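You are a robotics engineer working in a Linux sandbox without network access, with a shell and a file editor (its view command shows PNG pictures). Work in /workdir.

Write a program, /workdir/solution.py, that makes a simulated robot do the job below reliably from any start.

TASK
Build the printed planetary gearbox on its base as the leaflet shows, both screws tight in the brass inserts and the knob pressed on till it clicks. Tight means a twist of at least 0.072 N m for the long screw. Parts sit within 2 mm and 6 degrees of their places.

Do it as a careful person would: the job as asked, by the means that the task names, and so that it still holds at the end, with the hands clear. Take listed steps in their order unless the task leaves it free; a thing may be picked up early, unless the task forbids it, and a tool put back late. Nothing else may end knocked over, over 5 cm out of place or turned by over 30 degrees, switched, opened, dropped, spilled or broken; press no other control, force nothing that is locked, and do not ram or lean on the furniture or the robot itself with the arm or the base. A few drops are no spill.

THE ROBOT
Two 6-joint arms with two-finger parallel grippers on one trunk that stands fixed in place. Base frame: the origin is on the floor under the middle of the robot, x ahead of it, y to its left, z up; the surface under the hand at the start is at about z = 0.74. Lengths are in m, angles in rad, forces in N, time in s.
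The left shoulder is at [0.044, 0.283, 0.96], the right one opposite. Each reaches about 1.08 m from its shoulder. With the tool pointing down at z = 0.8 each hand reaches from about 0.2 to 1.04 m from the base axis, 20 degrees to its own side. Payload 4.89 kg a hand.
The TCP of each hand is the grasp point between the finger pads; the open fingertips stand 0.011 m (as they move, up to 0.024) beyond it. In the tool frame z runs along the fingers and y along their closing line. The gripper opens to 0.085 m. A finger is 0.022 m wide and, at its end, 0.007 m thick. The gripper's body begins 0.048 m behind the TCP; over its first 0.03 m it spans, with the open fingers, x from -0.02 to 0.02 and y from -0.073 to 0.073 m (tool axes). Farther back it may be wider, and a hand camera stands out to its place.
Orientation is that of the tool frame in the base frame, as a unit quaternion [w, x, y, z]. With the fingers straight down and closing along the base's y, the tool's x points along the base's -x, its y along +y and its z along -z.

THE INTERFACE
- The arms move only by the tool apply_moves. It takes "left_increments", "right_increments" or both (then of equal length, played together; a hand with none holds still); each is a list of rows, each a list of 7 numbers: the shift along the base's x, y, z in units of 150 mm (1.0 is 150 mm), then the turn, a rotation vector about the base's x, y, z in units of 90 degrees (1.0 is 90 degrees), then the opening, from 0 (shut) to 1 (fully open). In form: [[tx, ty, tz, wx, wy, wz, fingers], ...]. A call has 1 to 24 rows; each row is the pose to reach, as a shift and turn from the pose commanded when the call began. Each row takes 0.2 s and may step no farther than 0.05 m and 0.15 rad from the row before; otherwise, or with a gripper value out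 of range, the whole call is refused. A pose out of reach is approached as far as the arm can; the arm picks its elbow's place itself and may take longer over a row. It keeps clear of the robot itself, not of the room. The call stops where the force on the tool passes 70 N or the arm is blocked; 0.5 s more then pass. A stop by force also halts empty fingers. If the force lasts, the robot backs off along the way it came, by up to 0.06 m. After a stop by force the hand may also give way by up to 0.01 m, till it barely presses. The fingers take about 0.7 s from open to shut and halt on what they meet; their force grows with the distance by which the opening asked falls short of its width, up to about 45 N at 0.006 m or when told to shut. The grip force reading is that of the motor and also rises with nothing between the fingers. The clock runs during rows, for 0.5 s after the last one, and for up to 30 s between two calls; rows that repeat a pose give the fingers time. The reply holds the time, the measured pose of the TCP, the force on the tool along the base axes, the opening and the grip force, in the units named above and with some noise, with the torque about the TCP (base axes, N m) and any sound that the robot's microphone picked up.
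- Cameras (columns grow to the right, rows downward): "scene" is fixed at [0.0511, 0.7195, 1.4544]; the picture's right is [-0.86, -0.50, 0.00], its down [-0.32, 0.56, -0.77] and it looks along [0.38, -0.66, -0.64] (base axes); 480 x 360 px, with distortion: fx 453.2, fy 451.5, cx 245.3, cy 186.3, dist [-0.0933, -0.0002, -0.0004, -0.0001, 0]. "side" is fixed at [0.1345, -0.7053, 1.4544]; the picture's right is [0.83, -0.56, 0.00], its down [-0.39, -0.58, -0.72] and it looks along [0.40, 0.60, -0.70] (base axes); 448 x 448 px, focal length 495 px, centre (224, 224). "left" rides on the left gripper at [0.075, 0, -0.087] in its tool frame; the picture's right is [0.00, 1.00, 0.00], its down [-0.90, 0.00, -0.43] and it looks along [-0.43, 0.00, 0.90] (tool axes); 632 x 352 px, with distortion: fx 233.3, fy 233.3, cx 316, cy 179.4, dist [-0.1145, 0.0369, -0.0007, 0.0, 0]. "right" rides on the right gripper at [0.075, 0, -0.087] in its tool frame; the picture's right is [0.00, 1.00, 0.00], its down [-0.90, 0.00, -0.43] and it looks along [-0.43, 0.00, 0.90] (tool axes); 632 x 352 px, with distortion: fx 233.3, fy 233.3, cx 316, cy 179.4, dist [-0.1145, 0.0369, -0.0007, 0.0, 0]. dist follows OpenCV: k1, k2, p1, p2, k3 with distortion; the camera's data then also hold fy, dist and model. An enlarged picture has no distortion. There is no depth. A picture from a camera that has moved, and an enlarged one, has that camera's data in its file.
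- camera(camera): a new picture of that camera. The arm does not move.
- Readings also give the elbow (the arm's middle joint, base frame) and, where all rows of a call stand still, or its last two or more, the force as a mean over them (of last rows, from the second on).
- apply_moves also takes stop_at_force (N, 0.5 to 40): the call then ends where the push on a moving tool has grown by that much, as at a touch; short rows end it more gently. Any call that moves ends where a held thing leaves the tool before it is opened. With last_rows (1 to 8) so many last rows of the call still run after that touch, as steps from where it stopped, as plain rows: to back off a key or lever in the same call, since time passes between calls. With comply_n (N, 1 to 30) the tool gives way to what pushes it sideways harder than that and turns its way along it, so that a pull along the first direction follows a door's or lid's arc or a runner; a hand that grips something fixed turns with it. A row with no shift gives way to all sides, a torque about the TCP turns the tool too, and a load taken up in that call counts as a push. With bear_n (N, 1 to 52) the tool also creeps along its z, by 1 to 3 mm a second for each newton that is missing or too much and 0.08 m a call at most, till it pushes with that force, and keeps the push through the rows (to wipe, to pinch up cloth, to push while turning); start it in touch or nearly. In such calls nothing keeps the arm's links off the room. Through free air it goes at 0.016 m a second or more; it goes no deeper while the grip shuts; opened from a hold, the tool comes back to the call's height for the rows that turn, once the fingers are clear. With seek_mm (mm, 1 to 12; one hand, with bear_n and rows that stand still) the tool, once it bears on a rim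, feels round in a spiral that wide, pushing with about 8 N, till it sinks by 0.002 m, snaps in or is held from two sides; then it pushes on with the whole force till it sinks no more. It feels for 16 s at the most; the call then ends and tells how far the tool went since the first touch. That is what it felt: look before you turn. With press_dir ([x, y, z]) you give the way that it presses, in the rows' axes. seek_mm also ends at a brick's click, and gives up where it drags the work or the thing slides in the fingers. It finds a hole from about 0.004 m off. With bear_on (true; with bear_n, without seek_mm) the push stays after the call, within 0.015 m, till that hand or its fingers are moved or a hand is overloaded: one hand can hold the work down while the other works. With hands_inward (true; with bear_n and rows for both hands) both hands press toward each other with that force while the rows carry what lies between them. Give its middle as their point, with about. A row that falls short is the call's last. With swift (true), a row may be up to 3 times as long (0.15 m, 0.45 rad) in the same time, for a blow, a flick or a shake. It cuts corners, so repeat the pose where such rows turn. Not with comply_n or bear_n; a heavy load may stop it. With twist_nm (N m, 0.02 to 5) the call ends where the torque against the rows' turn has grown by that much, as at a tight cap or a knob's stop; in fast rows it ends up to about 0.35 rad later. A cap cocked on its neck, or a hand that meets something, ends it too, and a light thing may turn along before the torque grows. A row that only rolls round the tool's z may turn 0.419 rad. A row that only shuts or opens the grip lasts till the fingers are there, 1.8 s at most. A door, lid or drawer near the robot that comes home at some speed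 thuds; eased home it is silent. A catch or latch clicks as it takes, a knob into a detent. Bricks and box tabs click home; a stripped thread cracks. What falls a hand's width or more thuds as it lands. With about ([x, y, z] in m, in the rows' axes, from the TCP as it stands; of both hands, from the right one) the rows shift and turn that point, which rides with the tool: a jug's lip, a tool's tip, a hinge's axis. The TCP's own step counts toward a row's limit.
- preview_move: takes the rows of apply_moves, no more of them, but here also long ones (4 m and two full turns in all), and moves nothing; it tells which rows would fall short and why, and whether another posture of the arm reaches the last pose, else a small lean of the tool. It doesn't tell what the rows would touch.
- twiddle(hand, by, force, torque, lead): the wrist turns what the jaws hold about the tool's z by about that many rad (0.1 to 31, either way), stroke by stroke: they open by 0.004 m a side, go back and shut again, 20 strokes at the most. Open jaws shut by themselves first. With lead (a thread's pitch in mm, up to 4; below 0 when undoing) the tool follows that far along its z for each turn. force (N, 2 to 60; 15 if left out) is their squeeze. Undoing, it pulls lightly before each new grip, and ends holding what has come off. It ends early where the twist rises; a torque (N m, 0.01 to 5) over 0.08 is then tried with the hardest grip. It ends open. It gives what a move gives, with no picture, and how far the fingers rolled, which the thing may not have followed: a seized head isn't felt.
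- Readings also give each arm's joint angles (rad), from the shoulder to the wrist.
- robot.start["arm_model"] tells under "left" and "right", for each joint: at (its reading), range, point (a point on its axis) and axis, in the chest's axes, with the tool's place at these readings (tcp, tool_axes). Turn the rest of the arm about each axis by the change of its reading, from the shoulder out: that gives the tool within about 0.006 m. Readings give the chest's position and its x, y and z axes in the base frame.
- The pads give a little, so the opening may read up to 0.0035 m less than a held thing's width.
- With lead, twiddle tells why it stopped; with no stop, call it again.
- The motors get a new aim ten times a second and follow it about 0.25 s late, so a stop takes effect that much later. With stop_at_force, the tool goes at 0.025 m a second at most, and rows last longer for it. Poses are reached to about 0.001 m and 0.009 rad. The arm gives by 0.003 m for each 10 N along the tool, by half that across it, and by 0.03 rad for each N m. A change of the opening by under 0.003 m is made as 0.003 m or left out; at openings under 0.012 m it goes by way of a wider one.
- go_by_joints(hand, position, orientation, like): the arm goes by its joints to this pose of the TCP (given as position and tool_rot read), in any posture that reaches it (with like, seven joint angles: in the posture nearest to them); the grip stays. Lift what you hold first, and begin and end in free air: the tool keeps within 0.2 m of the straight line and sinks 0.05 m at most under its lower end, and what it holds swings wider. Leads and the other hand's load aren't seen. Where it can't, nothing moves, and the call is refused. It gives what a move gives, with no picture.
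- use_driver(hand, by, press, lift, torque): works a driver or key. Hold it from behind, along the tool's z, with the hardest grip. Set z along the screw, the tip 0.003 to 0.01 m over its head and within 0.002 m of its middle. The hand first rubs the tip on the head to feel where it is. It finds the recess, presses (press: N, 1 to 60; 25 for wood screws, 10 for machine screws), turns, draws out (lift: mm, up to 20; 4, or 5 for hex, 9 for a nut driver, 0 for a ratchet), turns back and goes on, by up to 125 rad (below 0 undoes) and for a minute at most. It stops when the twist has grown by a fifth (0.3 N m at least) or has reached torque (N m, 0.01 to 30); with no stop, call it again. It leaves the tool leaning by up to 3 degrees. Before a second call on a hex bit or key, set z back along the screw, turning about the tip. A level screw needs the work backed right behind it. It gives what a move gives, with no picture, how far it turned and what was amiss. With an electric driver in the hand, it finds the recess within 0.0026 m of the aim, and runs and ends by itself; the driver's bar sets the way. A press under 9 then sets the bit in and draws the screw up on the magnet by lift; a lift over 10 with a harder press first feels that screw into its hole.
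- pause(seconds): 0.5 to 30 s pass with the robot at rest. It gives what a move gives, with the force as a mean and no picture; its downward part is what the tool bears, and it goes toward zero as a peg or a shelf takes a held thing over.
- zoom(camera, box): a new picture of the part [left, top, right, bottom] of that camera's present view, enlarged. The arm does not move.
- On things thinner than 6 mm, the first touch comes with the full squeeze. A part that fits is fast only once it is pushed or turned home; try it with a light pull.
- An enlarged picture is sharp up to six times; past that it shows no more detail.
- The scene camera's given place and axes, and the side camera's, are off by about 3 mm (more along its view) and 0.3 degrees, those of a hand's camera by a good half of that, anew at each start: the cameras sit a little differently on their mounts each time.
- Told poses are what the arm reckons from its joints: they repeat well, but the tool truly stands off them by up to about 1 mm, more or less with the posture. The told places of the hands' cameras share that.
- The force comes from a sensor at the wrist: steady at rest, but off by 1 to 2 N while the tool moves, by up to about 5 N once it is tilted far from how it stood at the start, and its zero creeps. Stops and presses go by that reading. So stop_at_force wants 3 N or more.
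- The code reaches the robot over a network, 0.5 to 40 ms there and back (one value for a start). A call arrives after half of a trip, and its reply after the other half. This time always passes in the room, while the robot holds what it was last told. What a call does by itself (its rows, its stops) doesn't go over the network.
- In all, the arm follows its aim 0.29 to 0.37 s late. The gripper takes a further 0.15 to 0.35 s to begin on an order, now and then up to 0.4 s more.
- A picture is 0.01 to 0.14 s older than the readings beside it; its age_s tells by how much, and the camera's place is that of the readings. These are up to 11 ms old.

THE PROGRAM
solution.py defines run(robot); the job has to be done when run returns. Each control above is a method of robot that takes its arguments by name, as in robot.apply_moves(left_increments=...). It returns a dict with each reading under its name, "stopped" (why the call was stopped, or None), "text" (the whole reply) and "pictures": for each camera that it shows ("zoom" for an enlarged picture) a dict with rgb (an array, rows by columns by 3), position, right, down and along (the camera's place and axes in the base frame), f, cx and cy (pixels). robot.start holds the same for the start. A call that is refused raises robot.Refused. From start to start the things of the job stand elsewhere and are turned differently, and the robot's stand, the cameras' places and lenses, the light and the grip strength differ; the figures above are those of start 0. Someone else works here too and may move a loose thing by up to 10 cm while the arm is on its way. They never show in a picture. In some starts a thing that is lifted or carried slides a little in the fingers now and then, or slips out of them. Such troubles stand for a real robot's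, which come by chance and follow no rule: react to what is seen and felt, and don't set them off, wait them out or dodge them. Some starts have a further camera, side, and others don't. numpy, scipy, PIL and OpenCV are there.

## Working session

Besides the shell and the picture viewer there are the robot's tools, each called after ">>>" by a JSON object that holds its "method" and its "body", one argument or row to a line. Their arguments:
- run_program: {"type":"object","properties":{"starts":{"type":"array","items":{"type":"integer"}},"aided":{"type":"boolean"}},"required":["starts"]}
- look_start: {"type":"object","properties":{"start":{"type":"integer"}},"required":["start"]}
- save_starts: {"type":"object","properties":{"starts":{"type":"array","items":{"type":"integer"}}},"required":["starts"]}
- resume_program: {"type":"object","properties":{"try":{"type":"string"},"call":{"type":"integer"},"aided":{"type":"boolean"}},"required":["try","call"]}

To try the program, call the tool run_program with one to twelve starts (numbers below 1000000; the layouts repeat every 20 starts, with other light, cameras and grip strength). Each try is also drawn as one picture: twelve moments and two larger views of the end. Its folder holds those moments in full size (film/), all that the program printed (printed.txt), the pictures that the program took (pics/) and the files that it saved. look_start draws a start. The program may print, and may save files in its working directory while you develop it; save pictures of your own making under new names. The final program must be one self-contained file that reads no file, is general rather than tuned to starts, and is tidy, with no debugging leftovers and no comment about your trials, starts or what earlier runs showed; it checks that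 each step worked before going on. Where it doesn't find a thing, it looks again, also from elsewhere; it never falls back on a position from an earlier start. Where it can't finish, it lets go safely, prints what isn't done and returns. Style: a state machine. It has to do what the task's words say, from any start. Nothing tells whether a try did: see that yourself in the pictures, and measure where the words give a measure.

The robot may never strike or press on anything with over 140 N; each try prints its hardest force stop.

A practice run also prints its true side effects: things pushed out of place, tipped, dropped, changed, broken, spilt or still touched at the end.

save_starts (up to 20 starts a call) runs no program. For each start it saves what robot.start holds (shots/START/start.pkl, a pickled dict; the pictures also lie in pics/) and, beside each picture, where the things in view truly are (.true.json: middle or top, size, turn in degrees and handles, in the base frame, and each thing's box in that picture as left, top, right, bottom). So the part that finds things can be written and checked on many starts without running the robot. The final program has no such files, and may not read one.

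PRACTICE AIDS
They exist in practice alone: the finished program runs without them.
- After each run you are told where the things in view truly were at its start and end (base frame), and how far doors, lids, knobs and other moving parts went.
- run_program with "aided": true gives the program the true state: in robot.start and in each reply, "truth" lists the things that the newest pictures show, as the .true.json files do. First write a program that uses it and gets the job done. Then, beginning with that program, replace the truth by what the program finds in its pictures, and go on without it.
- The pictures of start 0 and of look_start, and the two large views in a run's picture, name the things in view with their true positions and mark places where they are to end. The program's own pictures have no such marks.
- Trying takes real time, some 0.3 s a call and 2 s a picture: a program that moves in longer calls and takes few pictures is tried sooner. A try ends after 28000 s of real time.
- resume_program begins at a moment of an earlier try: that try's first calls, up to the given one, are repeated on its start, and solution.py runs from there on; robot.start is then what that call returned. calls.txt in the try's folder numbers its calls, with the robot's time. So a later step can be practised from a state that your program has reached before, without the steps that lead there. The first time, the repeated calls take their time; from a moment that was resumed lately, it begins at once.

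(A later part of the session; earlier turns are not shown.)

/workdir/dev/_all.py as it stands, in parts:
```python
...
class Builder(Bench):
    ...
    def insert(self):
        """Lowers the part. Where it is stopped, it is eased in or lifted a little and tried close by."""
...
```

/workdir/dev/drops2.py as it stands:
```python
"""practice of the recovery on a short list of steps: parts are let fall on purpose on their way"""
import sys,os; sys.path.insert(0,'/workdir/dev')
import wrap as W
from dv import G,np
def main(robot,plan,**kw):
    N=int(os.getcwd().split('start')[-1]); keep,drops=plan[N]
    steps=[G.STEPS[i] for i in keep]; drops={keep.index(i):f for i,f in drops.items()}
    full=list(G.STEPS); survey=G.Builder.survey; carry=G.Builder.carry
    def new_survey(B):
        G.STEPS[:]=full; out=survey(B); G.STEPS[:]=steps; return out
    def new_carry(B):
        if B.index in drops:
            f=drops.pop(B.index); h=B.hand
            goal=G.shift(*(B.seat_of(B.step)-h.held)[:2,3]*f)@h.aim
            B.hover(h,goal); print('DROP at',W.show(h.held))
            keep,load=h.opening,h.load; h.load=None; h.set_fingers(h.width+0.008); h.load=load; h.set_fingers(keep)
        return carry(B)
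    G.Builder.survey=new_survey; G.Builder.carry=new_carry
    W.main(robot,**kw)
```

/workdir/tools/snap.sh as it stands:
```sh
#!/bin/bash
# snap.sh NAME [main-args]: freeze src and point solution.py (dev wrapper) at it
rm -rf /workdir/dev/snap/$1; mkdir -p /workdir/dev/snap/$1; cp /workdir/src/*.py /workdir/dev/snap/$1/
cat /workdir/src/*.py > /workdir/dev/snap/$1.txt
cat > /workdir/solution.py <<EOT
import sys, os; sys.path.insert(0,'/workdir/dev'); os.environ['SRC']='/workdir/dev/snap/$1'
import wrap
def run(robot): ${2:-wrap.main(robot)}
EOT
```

```bash
cd /workdir && cat src/e_survey.py src/g_room.py
```

```text
# ---------------------------------------------------------------- finding things on the table

# Ranges of brightness, red against green and blue against green, as logarithms against the table's.
COLOURS = {
    "table": ((-1.2, 0.7), (-0.10, 0.09), (-0.12, 0.09)),
    "yellow": ((-0.8, 1), (0.1, 0.5), (-2, -0.42)),
    "wood": ((-0.3, 1.2), (0.15, 0.6), (-0.6, -0.05)),
    "orange": ((-1, 1), (0.5, 1.2), (-1.2, -0.2)),
    "red": ((-1.5, 1), (0.5, 2), (-0.18, 0.35)),
    "teal": ((-1.2, 1), (-1.2, -0.17), (0, 0.35)),
    "blue": ((-1.2, 1), (-1.2, -0.05), (0.45, 2)),
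    "grey": ((-0.7, 0.6), (0.03, 0.33), (0.06, 0.35)),
    "pale": ((-1.4, 1.5), (0.07, 0.45), (-0.2, 0.35)),
    "dim": ((-4, -0.15), (-0.1, 0.45), (-0.15, 0.5)),
    "black": ((-4, -0.6), (-0.15, 0.45), (-0.05, 0.5)),
}
AREA = np.array([[0.10, -0.70], [0.90, 0.65]])
FAR = 0.75   # how far ahead the hands go for a part


def area_points(cell, height):
    x, y = np.meshgrid(*(np.arange(low, high, cell) for low, high in AREA.T), indexing="ij")
    return np.dstack([x, y, np.full_like(x, height)])


MAP_CELL = 1 * MM
MAP_POINTS = area_points(MAP_CELL, TABLE)


def map_cells(points):
    cells = np.round((points[..., :2] - AREA[0]) / MAP_CELL).astype(int)
    return tuple(np.moveaxis(np.clip(cells, 0, np.array(MAP_POINTS.shape[:2]) - 1), -1, 0))


def depth_map(mask):
    """How far each cell lies inside a part of the map."""
    return cv2.distanceTransform(mask.astype(np.uint8), cv2.DIST_L2, 3) * MAP_CELL


def ring_kernel(inner, outer, cell):
    line = np.arange(-int(outer / cell), int(outer / cell) + 1) * cell
    radius = np.hypot(*np.meshgrid(line, line))
    kernel = ((radius >= inner) & (radius <= outer)).astype(np.float32)
    return kernel / kernel.sum()


class Survey:
    """A set of pictures of the table from above."""

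    CELL = 1.5 * MM

    def __init__(self, views):
        self.views = views
        bare = area_points(0.01, TABLE)[15:45, 40:100]
        pixels = np.vstack([sample(view.image(), view.project(bare)).reshape(-1, 3) for view in views])
        table = np.nanmedian(pixels, axis=0)
        self.colours = []
        for view in views:
            red, green, blue = np.log((view.image() + 4) / (table + 4)).transpose(2, 0, 1)
            tones = np.dstack([(red + green + blue) / 3, red - green, blue - green])
            masks = {name: cv2.inRange(tones, *np.array(ranges, float).T) > 0
                     for name, ranges in COLOURS.items()}
            self.colours.append(dict(masks, light=tones[..., 0].copy(), all=np.ones(red.shape, bool)))
        self.bare, self.covered, self.shut_off = self.map_table()

    def map_table(self):
        """Maps of the table: where it is bare, where it is covered, and where no part is to be expected.

        That is off the table, and on or behind a large thing such as the leaflet with its pictures of parts.
        """
        bare = np.zeros(MAP_POINTS.shape[:2], np.uint8)
        for index, view in enumerate(self.views):
            pixels = np.array([view.project(row) for row in MAP_POINTS], np.float32)
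            bare |= self.colour(index, "table", pixels) > 0.5
        _, labels, stats, _ = cv2.connectedComponentsWithStats(cv2.morphologyEx(bare, cv2.MORPH_OPEN, np.ones((5, 5))))
        bare = labels == 1 + stats[1:, cv2.CC_STAT_AREA].argmax()
        top, table = np.argwhere(bare)[::7, ::-1], np.zeros(bare.shape, np.uint8)
        cv2.fillConvexPoly(table, cv2.convexHull(np.vstack([top, top + (0, len(bare))]).astype(np.int32)), 1)
        covered = (table > 0) & ~bare
        large = depth_map(depth_map(covered) < 0.065) < 0.072
        return bare, covered, np.logical_or.accumulate(large) | (table == 0) | (MAP_POINTS[..., 0] > FAR)

    def colour(self, index, name, pixels):
        return sample(self.colours[index][name].astype(np.float32), pixels)

    def nearest(self, point, count=3):
        views = [view for view in self.views if view.shows(point[None], 12)[0]]
        return sorted(views, key=lambda view: np.linalg.norm(view.eye - point))[:count]

    def peaks(self, maps, points, count, least, spacing):
        """The strongest places of maps over the table, one map for each picture. Two must show a place."""
        strength = np.sort(maps, axis=0)[-2:].mean(0) * np.where(self.shut_off[map_cells(points)], 0.4, 1)
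        peaks, least = [], max(least, 0.3 * strength.max())
        while len(peaks) < count and strength.max() > least:
            row, column = np.unravel_index(strength.argmax(), strength.shape)
            peaks.append((points[row, column], strength.max()))
            cv2.circle(strength, (int(column), int(row)), int(spacing / self.CELL), 0, -1)
        return peaks

    def spots(self, kind, count):
        """The places that look most like the kind's mark."""
        height, rings = kind.mark[:2]
        points = area_points(self.CELL, TABLE + height * MM)
        marks = []
        for index, view in enumerate(self.views):
            pixels, mark = view.project(points), 0
            for name, inner, outer, weight in rings:
                seen = self.colour(index, name, pixels)
                kernel = ring_kernel(inner * MM, outer * MM, self.CELL)
                mark = mark + weight * cv2.filter2D(np.nan_to_num(seen), -1, kernel)
            marks.append(np.where(np.isnan(seen), 0, mark))
        return self.peaks(marks, points, count, 0.12, max(12 * MM, kind.width / 2))

    def changes(self, earlier, kind, ignored, count):
        """The places that show edges which the earlier survey lacks, but for those on a map of ignored places."""
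        points, maps = area_points(self.CELL, TABLE + 6 * MM), []
        ignored = cv2.dilate(ignored.astype(np.uint8), np.ones((13, 13)))[map_cells(points)]
        for views in zip(self.views, earlier.views):
            new, old = (sample(view.edginess(), view.project(points)) for view in views)
            gain = np.nan_to_num(new - 1.3 * cv2.dilate(np.nan_to_num(old, nan=9), np.ones((3, 3))))
            gain = np.clip(gain, 0, 0.25) * (1 - ignored)
            maps.append(cv2.GaussianBlur(gain, (0, 0), max(kind.size / 4, 6 * MM) / self.CELL))
        return self.peaks(maps, points, count, 0.002, max(15 * MM, kind.size / 2))

    def measure(self, kind, poses, reach=6 * MM):
        """Fits a thing near the one of these poses that suits the pictures best, resting as its kind does."""
        views = self.nearest(carry(poses[0], UP * kind.height))
        if not views:
            return Fit(poses[0])
        doubt = doubts(5, 1, 0.2 if tilt_of(poses[0]) > 0.1 else 0, 0.2 if kind.period else 0)
        starts = best_of(kind.shape, views, poses, grid(reach, 1.5 * MM), 1.5 * MM, 2)
        found = best_fit(fit(kind.shape, views, start, doubt, 2.5 * MM, kind.middle) for start in starts)
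        lowest = carry(found.place, kind.hull)[:, 2].min()
        drop = min((TABLE + ground * MM - lowest for _, ground in kind.rests), key=abs)
        return found._replace(place=shift(z=drop) @ found.place)

    def find(self, kind, count=1):
        """The likeliest poses of things of a kind as they are laid out, the best first."""
        pivot = np.r_[kind.mark[2], 0] * MM if len(kind.mark) > 2 else kind.middle
        candidates = []
        for spot, mark in self.spots(kind, count + (11 if kind is BASE else 4)):
            fits = []
            for tilt, ground in kind.rests:
                if not (tilt and fits[0].share > 0.45):
                    fits.append(self.measure(kind, rest_poses(kind, tilt, ground, spot, pivot)))
            found = max(fits, key=lambda found: found.share)
            candidates.append((found.place, found.share + 0.4 * min(mark, 1) - 0.2 * self.shut_off[map_cells(spot)]))
        kept = []
        for place, merit in sorted(candidates, key=lambda candidate: -candidate[1]):
            if merit > 0.25 and all(apart(place, other) > 12 * MM for other in kept):
                kept.append(place)
        return kept[:count]


# ---------------------------------------------------------------- keeping clear

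class Thing:
    def __init__(self, kind, place, lost=False):
        self.kind, self.place = kind, place
        self.lost = lost   # whether it has to be looked for
        self.has_fallen = False

    @property
    def middle(self):
        return carry(self.place, self.kind.middle)

    @property
    def centre(self):
        return carry(self.place, UP * self.kind.height / 2)

    @property
    def top(self):
        return carry(self.place, UP * self.kind.height)

    @property
    def hull(self):
        return carry(self.place, self.kind.hull)

    @property
    def blind(self):
        return self.kind.shape, self.place


def height_map(things):
    """How high the things stand over each cell of the table; 0 where there is none."""
    heights = np.zeros(MAP_POINTS.shape[:2], np.float32)
    for thing in things:
        for hull in thing.kind.shape.hulls():
            points = carry(thing.place, hull)
            cells = np.round((points[:, :2] - AREA[0]) / MAP_CELL).astype(np.int32)
            low = np.maximum(cells.min(0), 0)
            patch = heights[low[0]:max(cells[:, 0].max() + 1, 0), low[1]:max(cells[:, 1].max() + 1, 0)]
            if patch.size:
                solid = np.zeros(patch.shape, np.float32)
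                cv2.fillConvexPoly(solid, cv2.convexHull((cells - low)[:, ::-1].copy()), points[:, 2].max())
                np.maximum(patch, solid, out=patch)
    return heights


class Room:
    """Where a survey shows the bare table, and cautious heights for whatever it shows beside the known things."""

    def __init__(self, survey, things):
        known = cv2.dilate(height_map(things), np.ones((13, 13))) > 0
        inside = depth_map(survey.covered & ~known)
        self.bare = survey.bare
        self.guessed = np.where(inside > 2 * MM, TABLE + np.minimum(3 * inside, 0.26), 0).astype(np.float32)


class Relief:
    """The heights over the table at one moment."""

    RADII = np.repeat([0, 1, 2, 3, 4.5, 6, 8, 10], 10) * MM
    STENCIL = RADII[:, None] * np.array([(np.cos(a), np.sin(a)) for a in np.arange(80) * 0.64])

    def __init__(self, room, things):
        self.bare, self.known = room.bare, height_map(things)
        self.heights = np.maximum(self.known, room.guessed)
        rods = height_map([thing for thing in things if 0 < thing.kind.width < 10 * MM])
        self.padded = np.maximum(self.known, cv2.dilate(rods, np.ones((45, 45))))   # for the arm's sparse points

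    def gap(self, rows, heights):
        """How far (to 12 mm) the points could shift sideways without touching; below 0 if they touch."""
        margin = rows[:, 3:]
        ground = np.maximum(heights[map_cells(rows[:, None, :2] + self.STENCIL * margin[..., None])], TABLE)
        hits = ground > rows[:, 2:3] - (margin - 1) * 6 * MM
        if hits[:, 0].any():
            return -hits[:, 0].sum() * MM
        return self.RADII[hits.any(0)].min() if hits.any() else 12 * MM

    def allows(self, hand, tool):
        """Whether the arm gets to a pose without touching the table or a known thing. It would not feel that."""
        return hand.reaches(tool) and self.gap(hand.arm_points(tool), self.padded) > 5 * MM

    def cramp(self, hand, tool, width):
        """The cost of the little room that a hand has at a pose."""
        gap = self.gap(hand.body_points(tool, width), self.heights)
        return 12 * MM / gap if gap > 0 else 25 - gap / MM

    def is_clear(self, hand, tool):
        """Whether the hand, with what it holds, is well clear of everything at a pose."""
        rows = hand.body_points(tool, max(hand.width, hand.opening))
        if hand.load:
            held = carry(tool @ hand.grasp, hand.load.kind.hull)
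            rows = np.vstack([rows, np.pad(held, ((0, 0), (0, 1)), constant_values=3)])
        return self.gap(rows, self.heights) >= 8 * MM

    def clear_above(self, hand, tool):
        """The pose, raised until the hand is well clear there."""
        while tool[2, 3] < 1.15 and not self.is_clear(hand, tool):
            tool = shift(z=0.01) @ tool
        return tool

    def free_spots(self, near, count):
        """Points on the bare table, far from everything on it and close to the given one."""
        room = depth_map(self.bare & (self.heights < TABLE))
        merit = np.minimum(room, 0.07) - 0.1 * np.linalg.norm(MAP_POINTS[..., :2] - near, axis=-1)
        for _ in range(count):
            row, column = np.unravel_index(merit.argmax(), merit.shape)
            cv2.circle(merit, (int(column), int(row)), int(0.07 / MAP_CELL), -1, -1)
            yield MAP_POINTS[row, column]

    def lay(self, kind, centres, headings):
        """How rods come to rest on the known things: rows of centre, heading and tilt."""
        along, pitches = np.linspace(-0.5, 0.5, 53) * kind.height, np.linspace(-0.6, 0.6, 121)[:, None]
        ways = np.column_stack([np.cos(headings), np.sin(headings), 0 * headings])
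        ground = np.maximum(self.known[map_cells(centres[:, None] + along[:, None] * ways[:, None])], TABLE)
        axis = ground + np.where(along > kind.height / 2 - 4 * MM, kind.width / 2, 2.5 * MM)
        is_under = np.abs(along) < kind.height / 2 * np.cos(pitches) + 0.5 * MM
        heights = ((axis[:, None] - along * np.tan(pitches)) * is_under).max(2)
        return np.column_stack([centres[:, :2], heights.min(1), headings, np.pi / 2 - pitches[heights.argmin(1), 0]])

    def grounds(self, point, reach):
        """The heights (mm over the table) on which a thing near a point is likeliest to lie."""
        around = np.maximum(self.known[map_cells(point + grid(reach, 4 * MM))], TABLE)
        levels, counts = np.unique(np.round((around - TABLE) / MM), return_counts=True)
        return [level for level in levels[np.argsort(-counts)[:2]] if level < 110] or [0]
```

```bash
cd /workdir && cat solution.py; sed -n 1,80p dev/wrap.py
```

```text
import sys, os; sys.path.insert(0,'/workdir/dev'); os.environ['SRC']='/workdir/dev/snap/036'
import drops2
A=[5,6,7,12,14,16,17]
PLAN={137:(A,{7:0.0,16:0.0,17:0.6}),138:(A,{12:0.5,16:0.3,17:0.9}),139:(A,{7:0.8,16:0.5,17:0.1}),
      140:(A,{6:0.05,12:0.9,16:0.8}),141:(A,{6:0.8,14:0.7,17:0.4}),142:(A,{5:0.2,14:0.0,17:1.0})}
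def run(robot): drops2.main(robot,PLAN,limit=2400)
"""dev wrapper: logs calls and fits, saves overlays and the state at every transition"""
import sys, os, time, pickle, traceback, io, copyreg
sys.path.insert(0,'/workdir/dev')
import dv; from dv import G, np, cv2, show, overlay, mont
class Proxy:
    def __init__(s,robot,n=0): s._r=robot; s.n=n; s.start=robot.start; s.Refused=robot.Refused; s.t=0
    def __getattr__(s,name):
        f=getattr(s._r,name)
        def call(**k):
            r=f(**k); s.n+=1; s.t=r.get('t',s.t)
            extra=[l for l in r['text'].split('\n') if l and not l.startswith(('t:','left_','right_','chest'))]
            extra=[l for l in extra if 'by as much as was asked' not in l]
            if name!='zoom' and extra: print('      #%d %s: %s'%(s.n,name,' | '.join(extra)[:400]))
            return r
        return call
KINDS={v.name:v for v in vars(G).values() if isinstance(v,G.Kind)}
class Pick(pickle.Pickler):
    def persistent_id(s,o):
        if isinstance(o,Proxy): return 'robot'
        if isinstance(o,G.Kind): return 'kind:'+o.name
        if isinstance(o,G.Room):
            if not hasattr(o,'_file'):
                o._file='room%d.pkl'%s.n; pickle.dump({k:v for k,v in vars(o).items()},open(o._file,'wb'))
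            return 'room:'+o._file
        if isinstance(o,G.Survey):
            if not hasattr(o,'_file'):
                o._file='survey%d.pkl'%s.n
                for v in o.views: v.softened={}
                pickle.dump(o.views,open(o._file,'wb'))
            return 'surv:'+o._file
def unpick(path,robot):
    class U(pickle.Unpickler):
        def persistent_load(s,p):
            if p=='robot': return robot
            if p.startswith('kind:'): return KINDS[p[5:]]
            if p.startswith('surv:'): return G.Survey(pickle.load(open(os.path.join(os.path.dirname(path),p[5:]),'rb')))
            r=G.Room.__new__(G.Room); r.__dict__.update(pickle.load(open(os.path.join(os.path.dirname(path),p[5:]),'rb'))); del r._file; return r
    return U(open(path,'rb')).load()
def instrument(R,verbose=1):
    shots=[]; depth=[0]
    def logged(name,fn,get):
        def f(*a,**k):
            depth[0]+=1
            try: out=fn(*a,**k)
            finally: depth[0]-=1
            if depth[0]==0:
                shape,views,place=get(a,k); caller=sys._getframe(1).f_code.co_name
                d=(out[0][:3,3]-place[:3,3])*1e3
                print('    %-14s #%d %s share %.2f  moved %5.2f %5.2f %5.2f'%(caller,R.n,show(out[0]),out[1],*d))
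                for v in views[-2:]:
                    im=overlay(v,shape,out[0],crop=250); cv2.putText(im,'%d %s %.2f'%(R.n,caller[:13],out[1]),(2,12),0,0.42,(0,255,255),1,cv2.LINE_AA); shots.append(im)
            return out
        return f
    def quiet(fn):
        def f(*a,**k):
            depth[0]+=1
            try: return fn(*a,**k)
            finally: depth[0]-=1
        return f
    G.fit=logged('fit',G.fit,lambda a,k:(a[0],a[1],a[2]))
    G.locate=logged('locate',G.locate,lambda a,k:(k.get('shape') or (a[5] if len(a)>5 else a[0].shape),a[1],a[2]))
    G.rummage=logged('rummage',G.rummage,lambda a,k:(a[0].shape,a[1],G.pose(a[2])))
    fh=G.fit_held
    def held(kind,views,tool,grasp):
        depth[0]+=1
        try: out=fh(kind,views,tool,grasp)
        finally: depth[0]-=1
        d=(G.carry(G.inverse(tool)@out[0].place,kind.middle)-G.carry(grasp,kind.middle))*1e3
        print('    %-14s #%d %s share %.2f  in tool %5.2f %5.2f %5.2f %s'%('grasp',R.n,show(out[0].place),out[0].share,*d,'MOVED' if out[1] else ''))
        for v in views:
            im=overlay(v,kind.shape,out[0].place,crop=250); cv2.putText(im,'%d grasp %.2f'%(R.n,out[0].share),(2,12),0,0.42,(0,255,255),1,cv2.LINE_AA); shots.append(im)
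        return out
    G.fit_held=held
    G.calibrate=quiet(G.calibrate); G.Survey.measure=quiet(G.Survey.measure)
    play=G.Hand.play
    def logplay(s,poses,**o):
        ok=False
        try:
            ok=play(s,poses,**o); return ok
        finally:
```

```bash
cd /workdir && tools/snap.sh 037 && cat > solution.py <<'E'
import sys, os; sys.path.insert(0,'/workdir/dev'); os.environ['SRC']='/workdir/dev/snap/037'
import drops2
PLAN={144:([0,1,2,3,4],{2:1.0,4:0.9}),145:([5,6],{5:0.5}),146:([5,6,7,12,14,16,17],{16:0.5}),
      147:([0,1,5,6],{0:1.0,6:0.8}),148:([5,6],{5:0.7,6:0.3}),149:([0,1,2,3,4,5,6,7,8,9,10],{9:1.0})}
def run(robot): drops2.main(robot,PLAN,limit=1900)
E
sed -n 80,130p dev/wrap.py
```

```text
        finally:
            f=sys._getframe(1); names=[]
            while f and len(names)<2 and f.f_code.co_filename.endswith('_all.py'): names.append(f.f_code.co_name); f=f.f_back
            if verbose>1 or (verbose and (o or not ok or 'travel' not in names)) :
                e=(s.tool[:3,3]-poses[-1][:3,3])*1e3
                print('      %-20s #%d %s %s err %5.1f %5.1f %5.1f F %5.1f %5.1f %5.1f w %.1f T %.2f %s'%('<'.join(names),R.n,s.name[0],show(s.tool@G.DOWN),*e,*s.force,s.width*1e3,s.twist,'' if ok else 'STOP'))
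    G.Hand.play=logplay
    return shots
def main(robot,resume=None,stop=None,verbose=1,hook=None,limit=5400):
    out=sys.stdout; sys.stdout=open('log.txt','w',buffering=1); err=''
    print(os.getcwd()); R=Proxy(robot); shots=instrument(R,verbose); t0=time.time(); c0=time.process_time()
    if resume:
        state,B,R.n=unpick(resume,R)
    else: state,B='survey',G.Builder(R)
    if hook: state=hook(B,state) or state
    for name,fn in list(vars(G.Builder).items()):
        if name in STATES:
            def mk(name,fn):
                def f(self):
                    if (stop and stop(self,name)) or time.time()-t0>limit or os.path.exists('/workdir/STOP') or os.path.exists('STOP'): raise KeyboardInterrupt
                    with open('state%04d.pkl'%R.n,'wb') as fh:
                        p=Pick(fh); p.n=R.n; p.dump((name,self,R.n))
                    print('== %s [%s] call %d t=%.0f real %.0f cpu %.0f'%(name,G.STEPS[min(self.index,len(G.STEPS)-1)].name,R.n,R.t,time.time()-t0,time.process_time()-c0))
                    out=fn(self)
                    if name=='survey':
                        for t in self.things(): print('   ',t.kind.name,show(t.place))
                        for h in (self.right,self.left): print('    mount',h.name,h.mount*1e3)
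                    if name=='choose' and out=='pick': print('    plan',self.hand.name,show(self.approach@G.DOWN),'part',show(self.part.place))
                    return out
                return f
            setattr(G.Builder,name,mk(name,fn))
    try: B.run(state)
    except KeyboardInterrupt: print('stopped as asked')
    except Exception as e: traceback.print_exc(file=sys.stdout); err=repr(e)[:150]
    for k in range(0,len(shots),30): mont(shots[k:k+30],'fits%d.jpg'%(k//30),6)
    import resource
    msg='END index %d calls %d real %.0f cpu %.0f mem %d %s'%(B.index,R.n,time.time()-t0,time.process_time()-c0,resource.getrusage(resource.RUSAGE_SELF).ru_maxrss//1024,err)
    print(msg); sys.stdout=out; print(msg)
STATES=set('survey search choose pick carry insert release press check set_down steady drive check_screws recover give_up finish report'.split())
```

>>> {"method": "run_program", "body": {
  "starts": [144,145,146,147,148,149]
}}

```text
start 144: the program ran to its end; ended at 976 s after 412 calls; force stops 0; side effects: none; picture: runs/037_start144/film.png
truly, at the start (base frame, m): gearbox base middle [0.411, -0.112, 0.755], turned -105.0 degrees; planet gear middle [0.283, 0.167, 0.746], turned -50.0 degrees; planet gear middle [0.25, 0.116, 0.746], turned -132.0 degrees; planet gear middle [0.226, -0.17, 0.746], turned -67.0 degrees; planet gear middle [0.254, 0.019, 0.746], turned 42.0 degrees; planet gear middle [0.216, -0.042, 0.746], turned 132.0 degrees; planet gear middle [0.525, -0.158, 0.746], turned -52.0 degrees; ball bearing middle [0.338, -0.004, 0.756], turned -89.0 degrees; ball bearing middle [0.394, -0.003, 0.756], turned -89.0 degrees; output carrier middle [0.309, -0.161, 0.757], turned 171.0 degrees; middle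 carrier middle [0.285, -0.085, 0.756], turned 8.0 degrees; sun gear middle [0.421, -0.333, 0.761], turned -167.0 degrees; dowel pin middle [0.36, -0.25, 0.785], turned -90.0 degrees; dowel pin middle [0.36, -0.285, 0.785], turned -90.0 degrees; ring gear middle [0.491, 0.026, 0.752], turned 62.0 degrees; ring gear middle [0.453, 0.2, 0.752], turned -16.0 degrees
truly, at the end (base frame, m): gearbox base middle [0.411, -0.112, 0.755], turned -105.0 degrees; planet gear middle [0.283, 0.167, 0.746], turned -50.0 degrees; planet gear middle [0.419, -0.1, 0.787], turned 94.0 degrees; planet gear middle [0.397, -0.113, 0.787], turned -27.0 degrees; planet gear middle [0.254, 0.019, 0.746], turned 42.0 degrees; planet gear middle [0.216, -0.042, 0.746], turned 132.0 degrees; planet gear middle [0.419, -0.126, 0.787], turned 61.0 degrees; ball bearing middle [0.338, -0.004, 0.756], turned -89.0 degrees; ball bearing middle [0.411, -0.113, 0.769], turned -91.0 degrees; output carrier middle [0.412, -0.113, 0.774], turned -180.0 degrees; middle carrier middle [0.285, -0.085, 0.756], turned 8.0 degrees; sun gear middle [0.421, -0.333, 0.761], turned -167.0 degrees; dowel pin middle [0.36, -0.25, 0.785], turned -90.0 degrees; dowel pin middle [0.36, -0.285, 0.785], turned -90.0 degrees; ring gear middle [0.491, 0.026, 0.752], turned 62.0 degrees; ring gear middle [0.453, 0.2, 0.752], turned -16.0 degrees
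END index 5 calls 412 real 1624 cpu 598 mem 395

start 145: the program ran to its end; ended at 335 s after 149 calls; force stops 0; side effects: none; picture: runs/037_start145/film.png
truly, at the start (base frame, m): gearbox base middle [0.455, 0.003, 0.755], turned -89.0 degrees; planet gear middle [0.335, 0.163, 0.749], turned 27.0 degrees; planet gear middle [0.496, 0.094, 0.746], turned -120.0 degrees; planet gear middle [0.358, -0.041, 0.746], turned -14.0 degrees; planet gear middle [0.483, 0.282, 0.746], turned 177.0 degrees; planet gear middle [0.518, 0.133, 0.746], turned 100.0 degrees; planet gear middle [0.506, 0.219, 0.746], turned 171.0 degrees; ball bearing middle [0.372, 0.134, 0.756], turned -74.0 degrees; ball bearing middle [0.426, 0.149, 0.756], turned -74.0 degrees; output carrier middle [0.367, -0.339, 0.757], turned -86.0 degrees; middle carrier middle [0.284, -0.097, 0.756], turned -66.0 degrees; sun gear middle [0.284, 0.023, 0.761], turned -41.0 degrees; dowel pin middle [0.434, -0.113, 0.785], turned -92.0 degrees; dowel pin middle [0.433, -0.148, 0.785], turned -92.0 degrees; ring gear middle [0.556, -0.024, 0.752], turned -73.0 degrees; ring gear middle [0.607, 0.287, 0.752], turned 70.0 degrees
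truly, at the end (base frame, m): gearbox base middle [0.455, 0.003, 0.755], turned -89.0 degrees; planet gear middle [0.335, 0.163, 0.749], turned 27.0 degrees; planet gear middle [0.496, 0.094, 0.746], turned -120.0 degrees; planet gear middle [0.358, -0.041, 0.746], turned -14.0 degrees; planet gear middle [0.483, 0.282, 0.746], turned 177.0 degrees; planet gear middle [0.518, 0.133, 0.746], turned 100.0 degrees; planet gear middle [0.506, 0.219, 0.746], turned 171.0 degrees; ball bearing middle [0.372, 0.134, 0.756], turned -74.0 degrees; ball bearing middle [0.426, 0.149, 0.756], turned -74.0 degrees; output carrier middle [0.367, -0.339, 0.757], turned -86.0 degrees; middle carrier middle [0.284, -0.097, 0.756], turned -66.0 degrees; sun gear middle [0.284, 0.023, 0.761], turned -41.0 degrees; dowel pin middle [0.433, 0.025, 0.789], turned -90.0 degrees; dowel pin middle [0.478, -0.019, 0.789], turned -119.0 degrees; ring gear middle [0.556, -0.024, 0.752], turned -73.0 degrees; ring gear middle [0.607, 0.287, 0.752], turned 70.0 degrees
END index 2 calls 149 real 497 cpu 86 mem 350

start 146: the program ran to its end; ended at 523 s after 259 calls; force stops 0; side effects: none; picture: runs/037_start146/film.png
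truly, at the start (base frame, m): gearbox base middle [0.362, -0.124, 0.755], turned -102.0 degrees; planet gear middle [0.471, 0.17, 0.746], turned 94.0 degrees; planet gear middle [0.433, 0.105, 0.746], turned 26.0 degrees; planet gear middle [0.216, -0.024, 0.746], turned 170.0 degrees; planet gear middle [0.233, -0.179, 0.746], turned -119.0 degrees; planet gear middle [0.297, 0.215, 0.746], turned -87.0 degrees; planet gear middle [0.342, 0.133, 0.752], turned -134.0 degrees; ball bearing middle [0.313, -0.013, 0.756], turned -88.0 degrees; ball bearing middle [0.369, -0.011, 0.756], turned -88.0 degrees; output carrier middle [0.239, -0.342, 0.757], turned 28.0 degrees; middle carrier middle [0.446, -0.001, 0.756], turned 1.0 degrees; sun gear middle [0.491, -0.2, 0.761], turned 78.0 degrees; dowel pin middle [0.363, -0.286, 0.785], turned -85.0 degrees; dowel pin middle [0.366, -0.321, 0.785], turned -85.0 degrees; ring gear middle [0.55, -0.131, 0.752], turned 102.0 degrees; ring gear middle [0.526, 0.047, 0.752], turned -99.0 degrees
truly, at the end (base frame, m): gearbox base middle [0.363, -0.124, 0.755], turned -102.0 degrees; planet gear middle [0.471, 0.17, 0.746], turned 94.0 degrees; planet gear middle [0.433, 0.105, 0.746], turned 26.0 degrees; planet gear middle [0.216, -0.024, 0.746], turned 170.0 degrees; planet gear middle [0.233, -0.179, 0.746], turned -119.0 degrees; planet gear middle [0.297, 0.215, 0.746], turned -87.0 degrees; planet gear middle [0.342, 0.133, 0.752], turned -134.0 degrees; ball bearing middle [0.313, -0.013, 0.756], turned -88.0 degrees; ball bearing middle [0.369, -0.011, 0.756], turned -88.0 degrees; output carrier middle [0.239, -0.342, 0.757], turned 28.0 degrees; middle carrier middle [0.446, -0.001, 0.756], turned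 1.0 degrees; sun gear middle [0.491, -0.2, 0.761], turned 78.0 degrees; dowel pin middle [0.38, -0.15, 0.789], turned -91.0 degrees; ring gear middle [0.363, -0.123, 0.782], turned 78.0 degrees; ring gear middle [0.363, -0.123, 0.806], turned -102.0 degrees; gearbox cover middle [0.363, -0.123, 0.822], turned -102.0 degrees
END index 7 calls 259 real 927 cpu 77 mem 283

start 147: the program ran to its end; ended at 425 s after 201 calls; force stops 0; side effects: none; picture: runs/037_start147/film.png
truly, at the start (base frame, m): gearbox base middle [0.429, -0.065, 0.755], turned -75.0 degrees; planet gear middle [0.336, -0.129, 0.746], turned 159.0 degrees; planet gear middle [0.413, 0.281, 0.746], turned 53.0 degrees; planet gear middle [0.635, -0.021, 0.746], turned 70.0 degrees; planet gear middle [0.55, 0.265, 0.746], turned 102.0 degrees; planet gear middle [0.512, 0.138, 0.746], turned 25.0 degrees; planet gear middle [0.32, -0.016, 0.746], turned -96.0 degrees; ball bearing middle [0.338, 0.056, 0.756], turned -93.0 degrees; ball bearing middle [0.394, 0.053, 0.756], turned -93.0 degrees; output carrier middle [0.577, 0.007, 0.757], turned 174.0 degrees; middle carrier middle [0.278, -0.099, 0.756], turned -8.0 degrees; sun gear middle [0.572, -0.106, 0.761], turned 6.0 degrees; dowel pin middle [0.41, -0.186, 0.785], turned -85.0 degrees; dowel pin middle [0.413, -0.221, 0.785], turned -85.0 degrees; ring gear middle [0.492, 0.061, 0.752], turned -83.0 degrees; ring gear middle [0.471, 0.195, 0.752], turned -86.0 degrees
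truly, at the end (base frame, m): gearbox base middle [0.429, -0.065, 0.755], turned -75.0 degrees; planet gear middle [0.336, -0.129, 0.746], turned 159.0 degrees; planet gear middle [0.413, 0.281, 0.746], turned 53.0 degrees; planet gear middle [0.635, -0.021, 0.746], turned 70.0 degrees; planet gear middle [0.55, 0.265, 0.746], turned 102.0 degrees; planet gear middle [0.512, 0.138, 0.746], turned 25.0 degrees; planet gear middle [0.32, -0.016, 0.746], turned -96.0 degrees; ball bearing middle [0.338, 0.056, 0.756], turned -93.0 degrees; ball bearing middle [0.429, -0.065, 0.769], turned -94.0 degrees; output carrier middle [0.429, -0.065, 0.774], turned 179.0 degrees; middle carrier middle [0.278, -0.099, 0.756], turned -8.0 degrees; sun gear middle [0.572, -0.106, 0.761], turned 6.0 degrees; dowel pin middle [0.402, -0.049, 0.789], turned -90.0 degrees; dowel pin middle [0.457, -0.081, 0.789], turned 18.0 degrees; ring gear middle [0.492, 0.061, 0.752], turned -83.0 degrees; ring gear middle [0.471, 0.195, 0.752], turned -86.0 degrees
END index 4 calls 201 real 629 cpu 112 mem 285

start 148: the program ran to its end; ended at 718 s after 300 calls; force stops 0; side effects: none; picture: runs/037_start148/film.png
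truly, at the start (base frame, m): gearbox base middle [0.45, -0.008, 0.755], turned -92.0 degrees; planet gear middle [0.477, 0.283, 0.746], turned -167.0 degrees; planet gear middle [0.56, 0.15, 0.746], turned 43.0 degrees; planet gear middle [0.476, 0.108, 0.746], turned 99.0 degrees; planet gear middle [0.517, 0.101, 0.746], turned -70.0 degrees; planet gear middle [0.362, -0.088, 0.746], turned 126.0 degrees; planet gear middle [0.327, 0.282, 0.746], turned 75.0 degrees; ball bearing middle [0.35, 0.096, 0.756], turned -84.0 degrees; ball bearing middle [0.406, 0.102, 0.756], turned -84.0 degrees; output carrier middle [0.307, -0.1, 0.757], turned 87.0 degrees; middle carrier middle [0.591, -0.083, 0.756], turned -29.0 degrees; sun gear middle [0.594, -0.22, 0.761], turned -110.0 degrees; dowel pin middle [0.434, -0.174, 0.785], turned -94.0 degrees; dowel pin middle [0.432, -0.209, 0.785], turned -94.0 degrees; ring gear middle [0.565, 0.012, 0.752], turned -86.0 degrees; ring gear middle [0.543, 0.222, 0.752], turned 9.0 degrees
truly, at the end (base frame, m): gearbox base middle [0.452, -0.007, 0.755], turned -90.0 degrees; planet gear middle [0.477, 0.283, 0.746], turned -167.0 degrees; planet gear middle [0.56, 0.15, 0.746], turned 43.0 degrees; planet gear middle [0.476, 0.108, 0.746], turned 99.0 degrees; planet gear middle [0.517, 0.101, 0.746], turned -70.0 degrees; planet gear middle [0.362, -0.088, 0.746], turned 126.0 degrees; planet gear middle [0.327, 0.282, 0.746], turned 75.0 degrees; ball bearing middle [0.35, 0.096, 0.756], turned -84.0 degrees; ball bearing middle [0.406, 0.102, 0.756], turned -84.0 degrees; output carrier middle [0.307, -0.1, 0.757], turned 87.0 degrees; middle carrier middle [0.591, -0.083, 0.756], turned -29.0 degrees; sun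 gear middle [0.594, -0.22, 0.761], turned -110.0 degrees; dowel pin middle [0.43, 0.016, 0.789], turned -47.0 degrees; dowel pin middle [0.474, -0.029, 0.789], turned 17.0 degrees; ring gear middle [0.565, 0.012, 0.752], turned -86.0 degrees; ring gear middle [0.543, 0.222, 0.752], turned 9.0 degrees
END index 2 calls 300 real 1011 cpu 229 mem 388

start 149: the program ran to its end; ended at 642 s after 341 calls; force stops 0; side effects: none; picture: runs/037_start149/film.png
truly, at the start (base frame, m): gearbox base middle [0.384, -0.131, 0.755], turned -82.0 degrees; planet gear middle [0.404, 0.071, 0.749], turned 84.0 degrees; planet gear middle [0.545, -0.128, 0.746], turned -100.0 degrees; planet gear middle [0.441, -0.019, 0.746], turned -56.0 degrees; planet gear middle [0.312, -0.03, 0.746], turned -46.0 degrees; planet gear middle [0.247, 0.25, 0.746], turned -131.0 degrees; planet gear middle [0.301, 0.225, 0.746], turned -44.0 degrees; ball bearing middle [0.323, 0.023, 0.756], turned -86.0 degrees; ball bearing middle [0.378, 0.026, 0.756], turned -86.0 degrees; output carrier middle [0.27, -0.449, 0.757], turned -179.0 degrees; middle carrier middle [0.27, -0.283, 0.756], turned -21.0 degrees; sun gear middle [0.289, -0.104, 0.761], turned 124.0 degrees; dowel pin middle [0.383, -0.25, 0.785], turned -97.0 degrees; dowel pin middle [0.379, -0.284, 0.785], turned -97.0 degrees; ring gear middle [0.56, -0.051, 0.752], turned -43.0 degrees; ring gear middle [0.516, 0.104, 0.752], turned -140.0 degrees
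truly, at the end (base frame, m): gearbox base middle [0.384, -0.131, 0.755], turned -82.0 degrees; planet gear middle [0.404, 0.071, 0.749], turned 84.0 degrees; planet gear middle [0.37, -0.136, 0.787], turned 122.0 degrees; planet gear middle [0.387, -0.117, 0.787], turned -57.0 degrees; planet gear middle [0.395, -0.142, 0.787], turned 67.0 degrees; planet gear middle [0.388, -0.147, 0.808], turned 37.0 degrees; planet gear middle [0.37, -0.129, 0.808], turned -24.0 degrees; ball bearing middle [0.323, 0.023, 0.756], turned -86.0 degrees; ball bearing middle [0.384, -0.132, 0.769], turned -87.0 degrees; output carrier middle [0.384, -0.132, 0.774], turned -163.0 degrees; middle carrier middle [0.384, -0.132, 0.797], turned -75.0 degrees; sun gear middle [0.289, -0.104, 0.761], turned 124.0 degrees; dowel pin middle [0.359, -0.112, 0.789], turned -93.0 degrees; dowel pin middle [0.41, -0.151, 0.789], turned -119.0 degrees; ring gear middle [0.56, -0.051, 0.752], turned -43.0 degrees; ring gear middle [0.384, -0.132, 0.782], turned -172.0 degrees
END index 11 calls 341 real 936 cpu 92 mem 288
```

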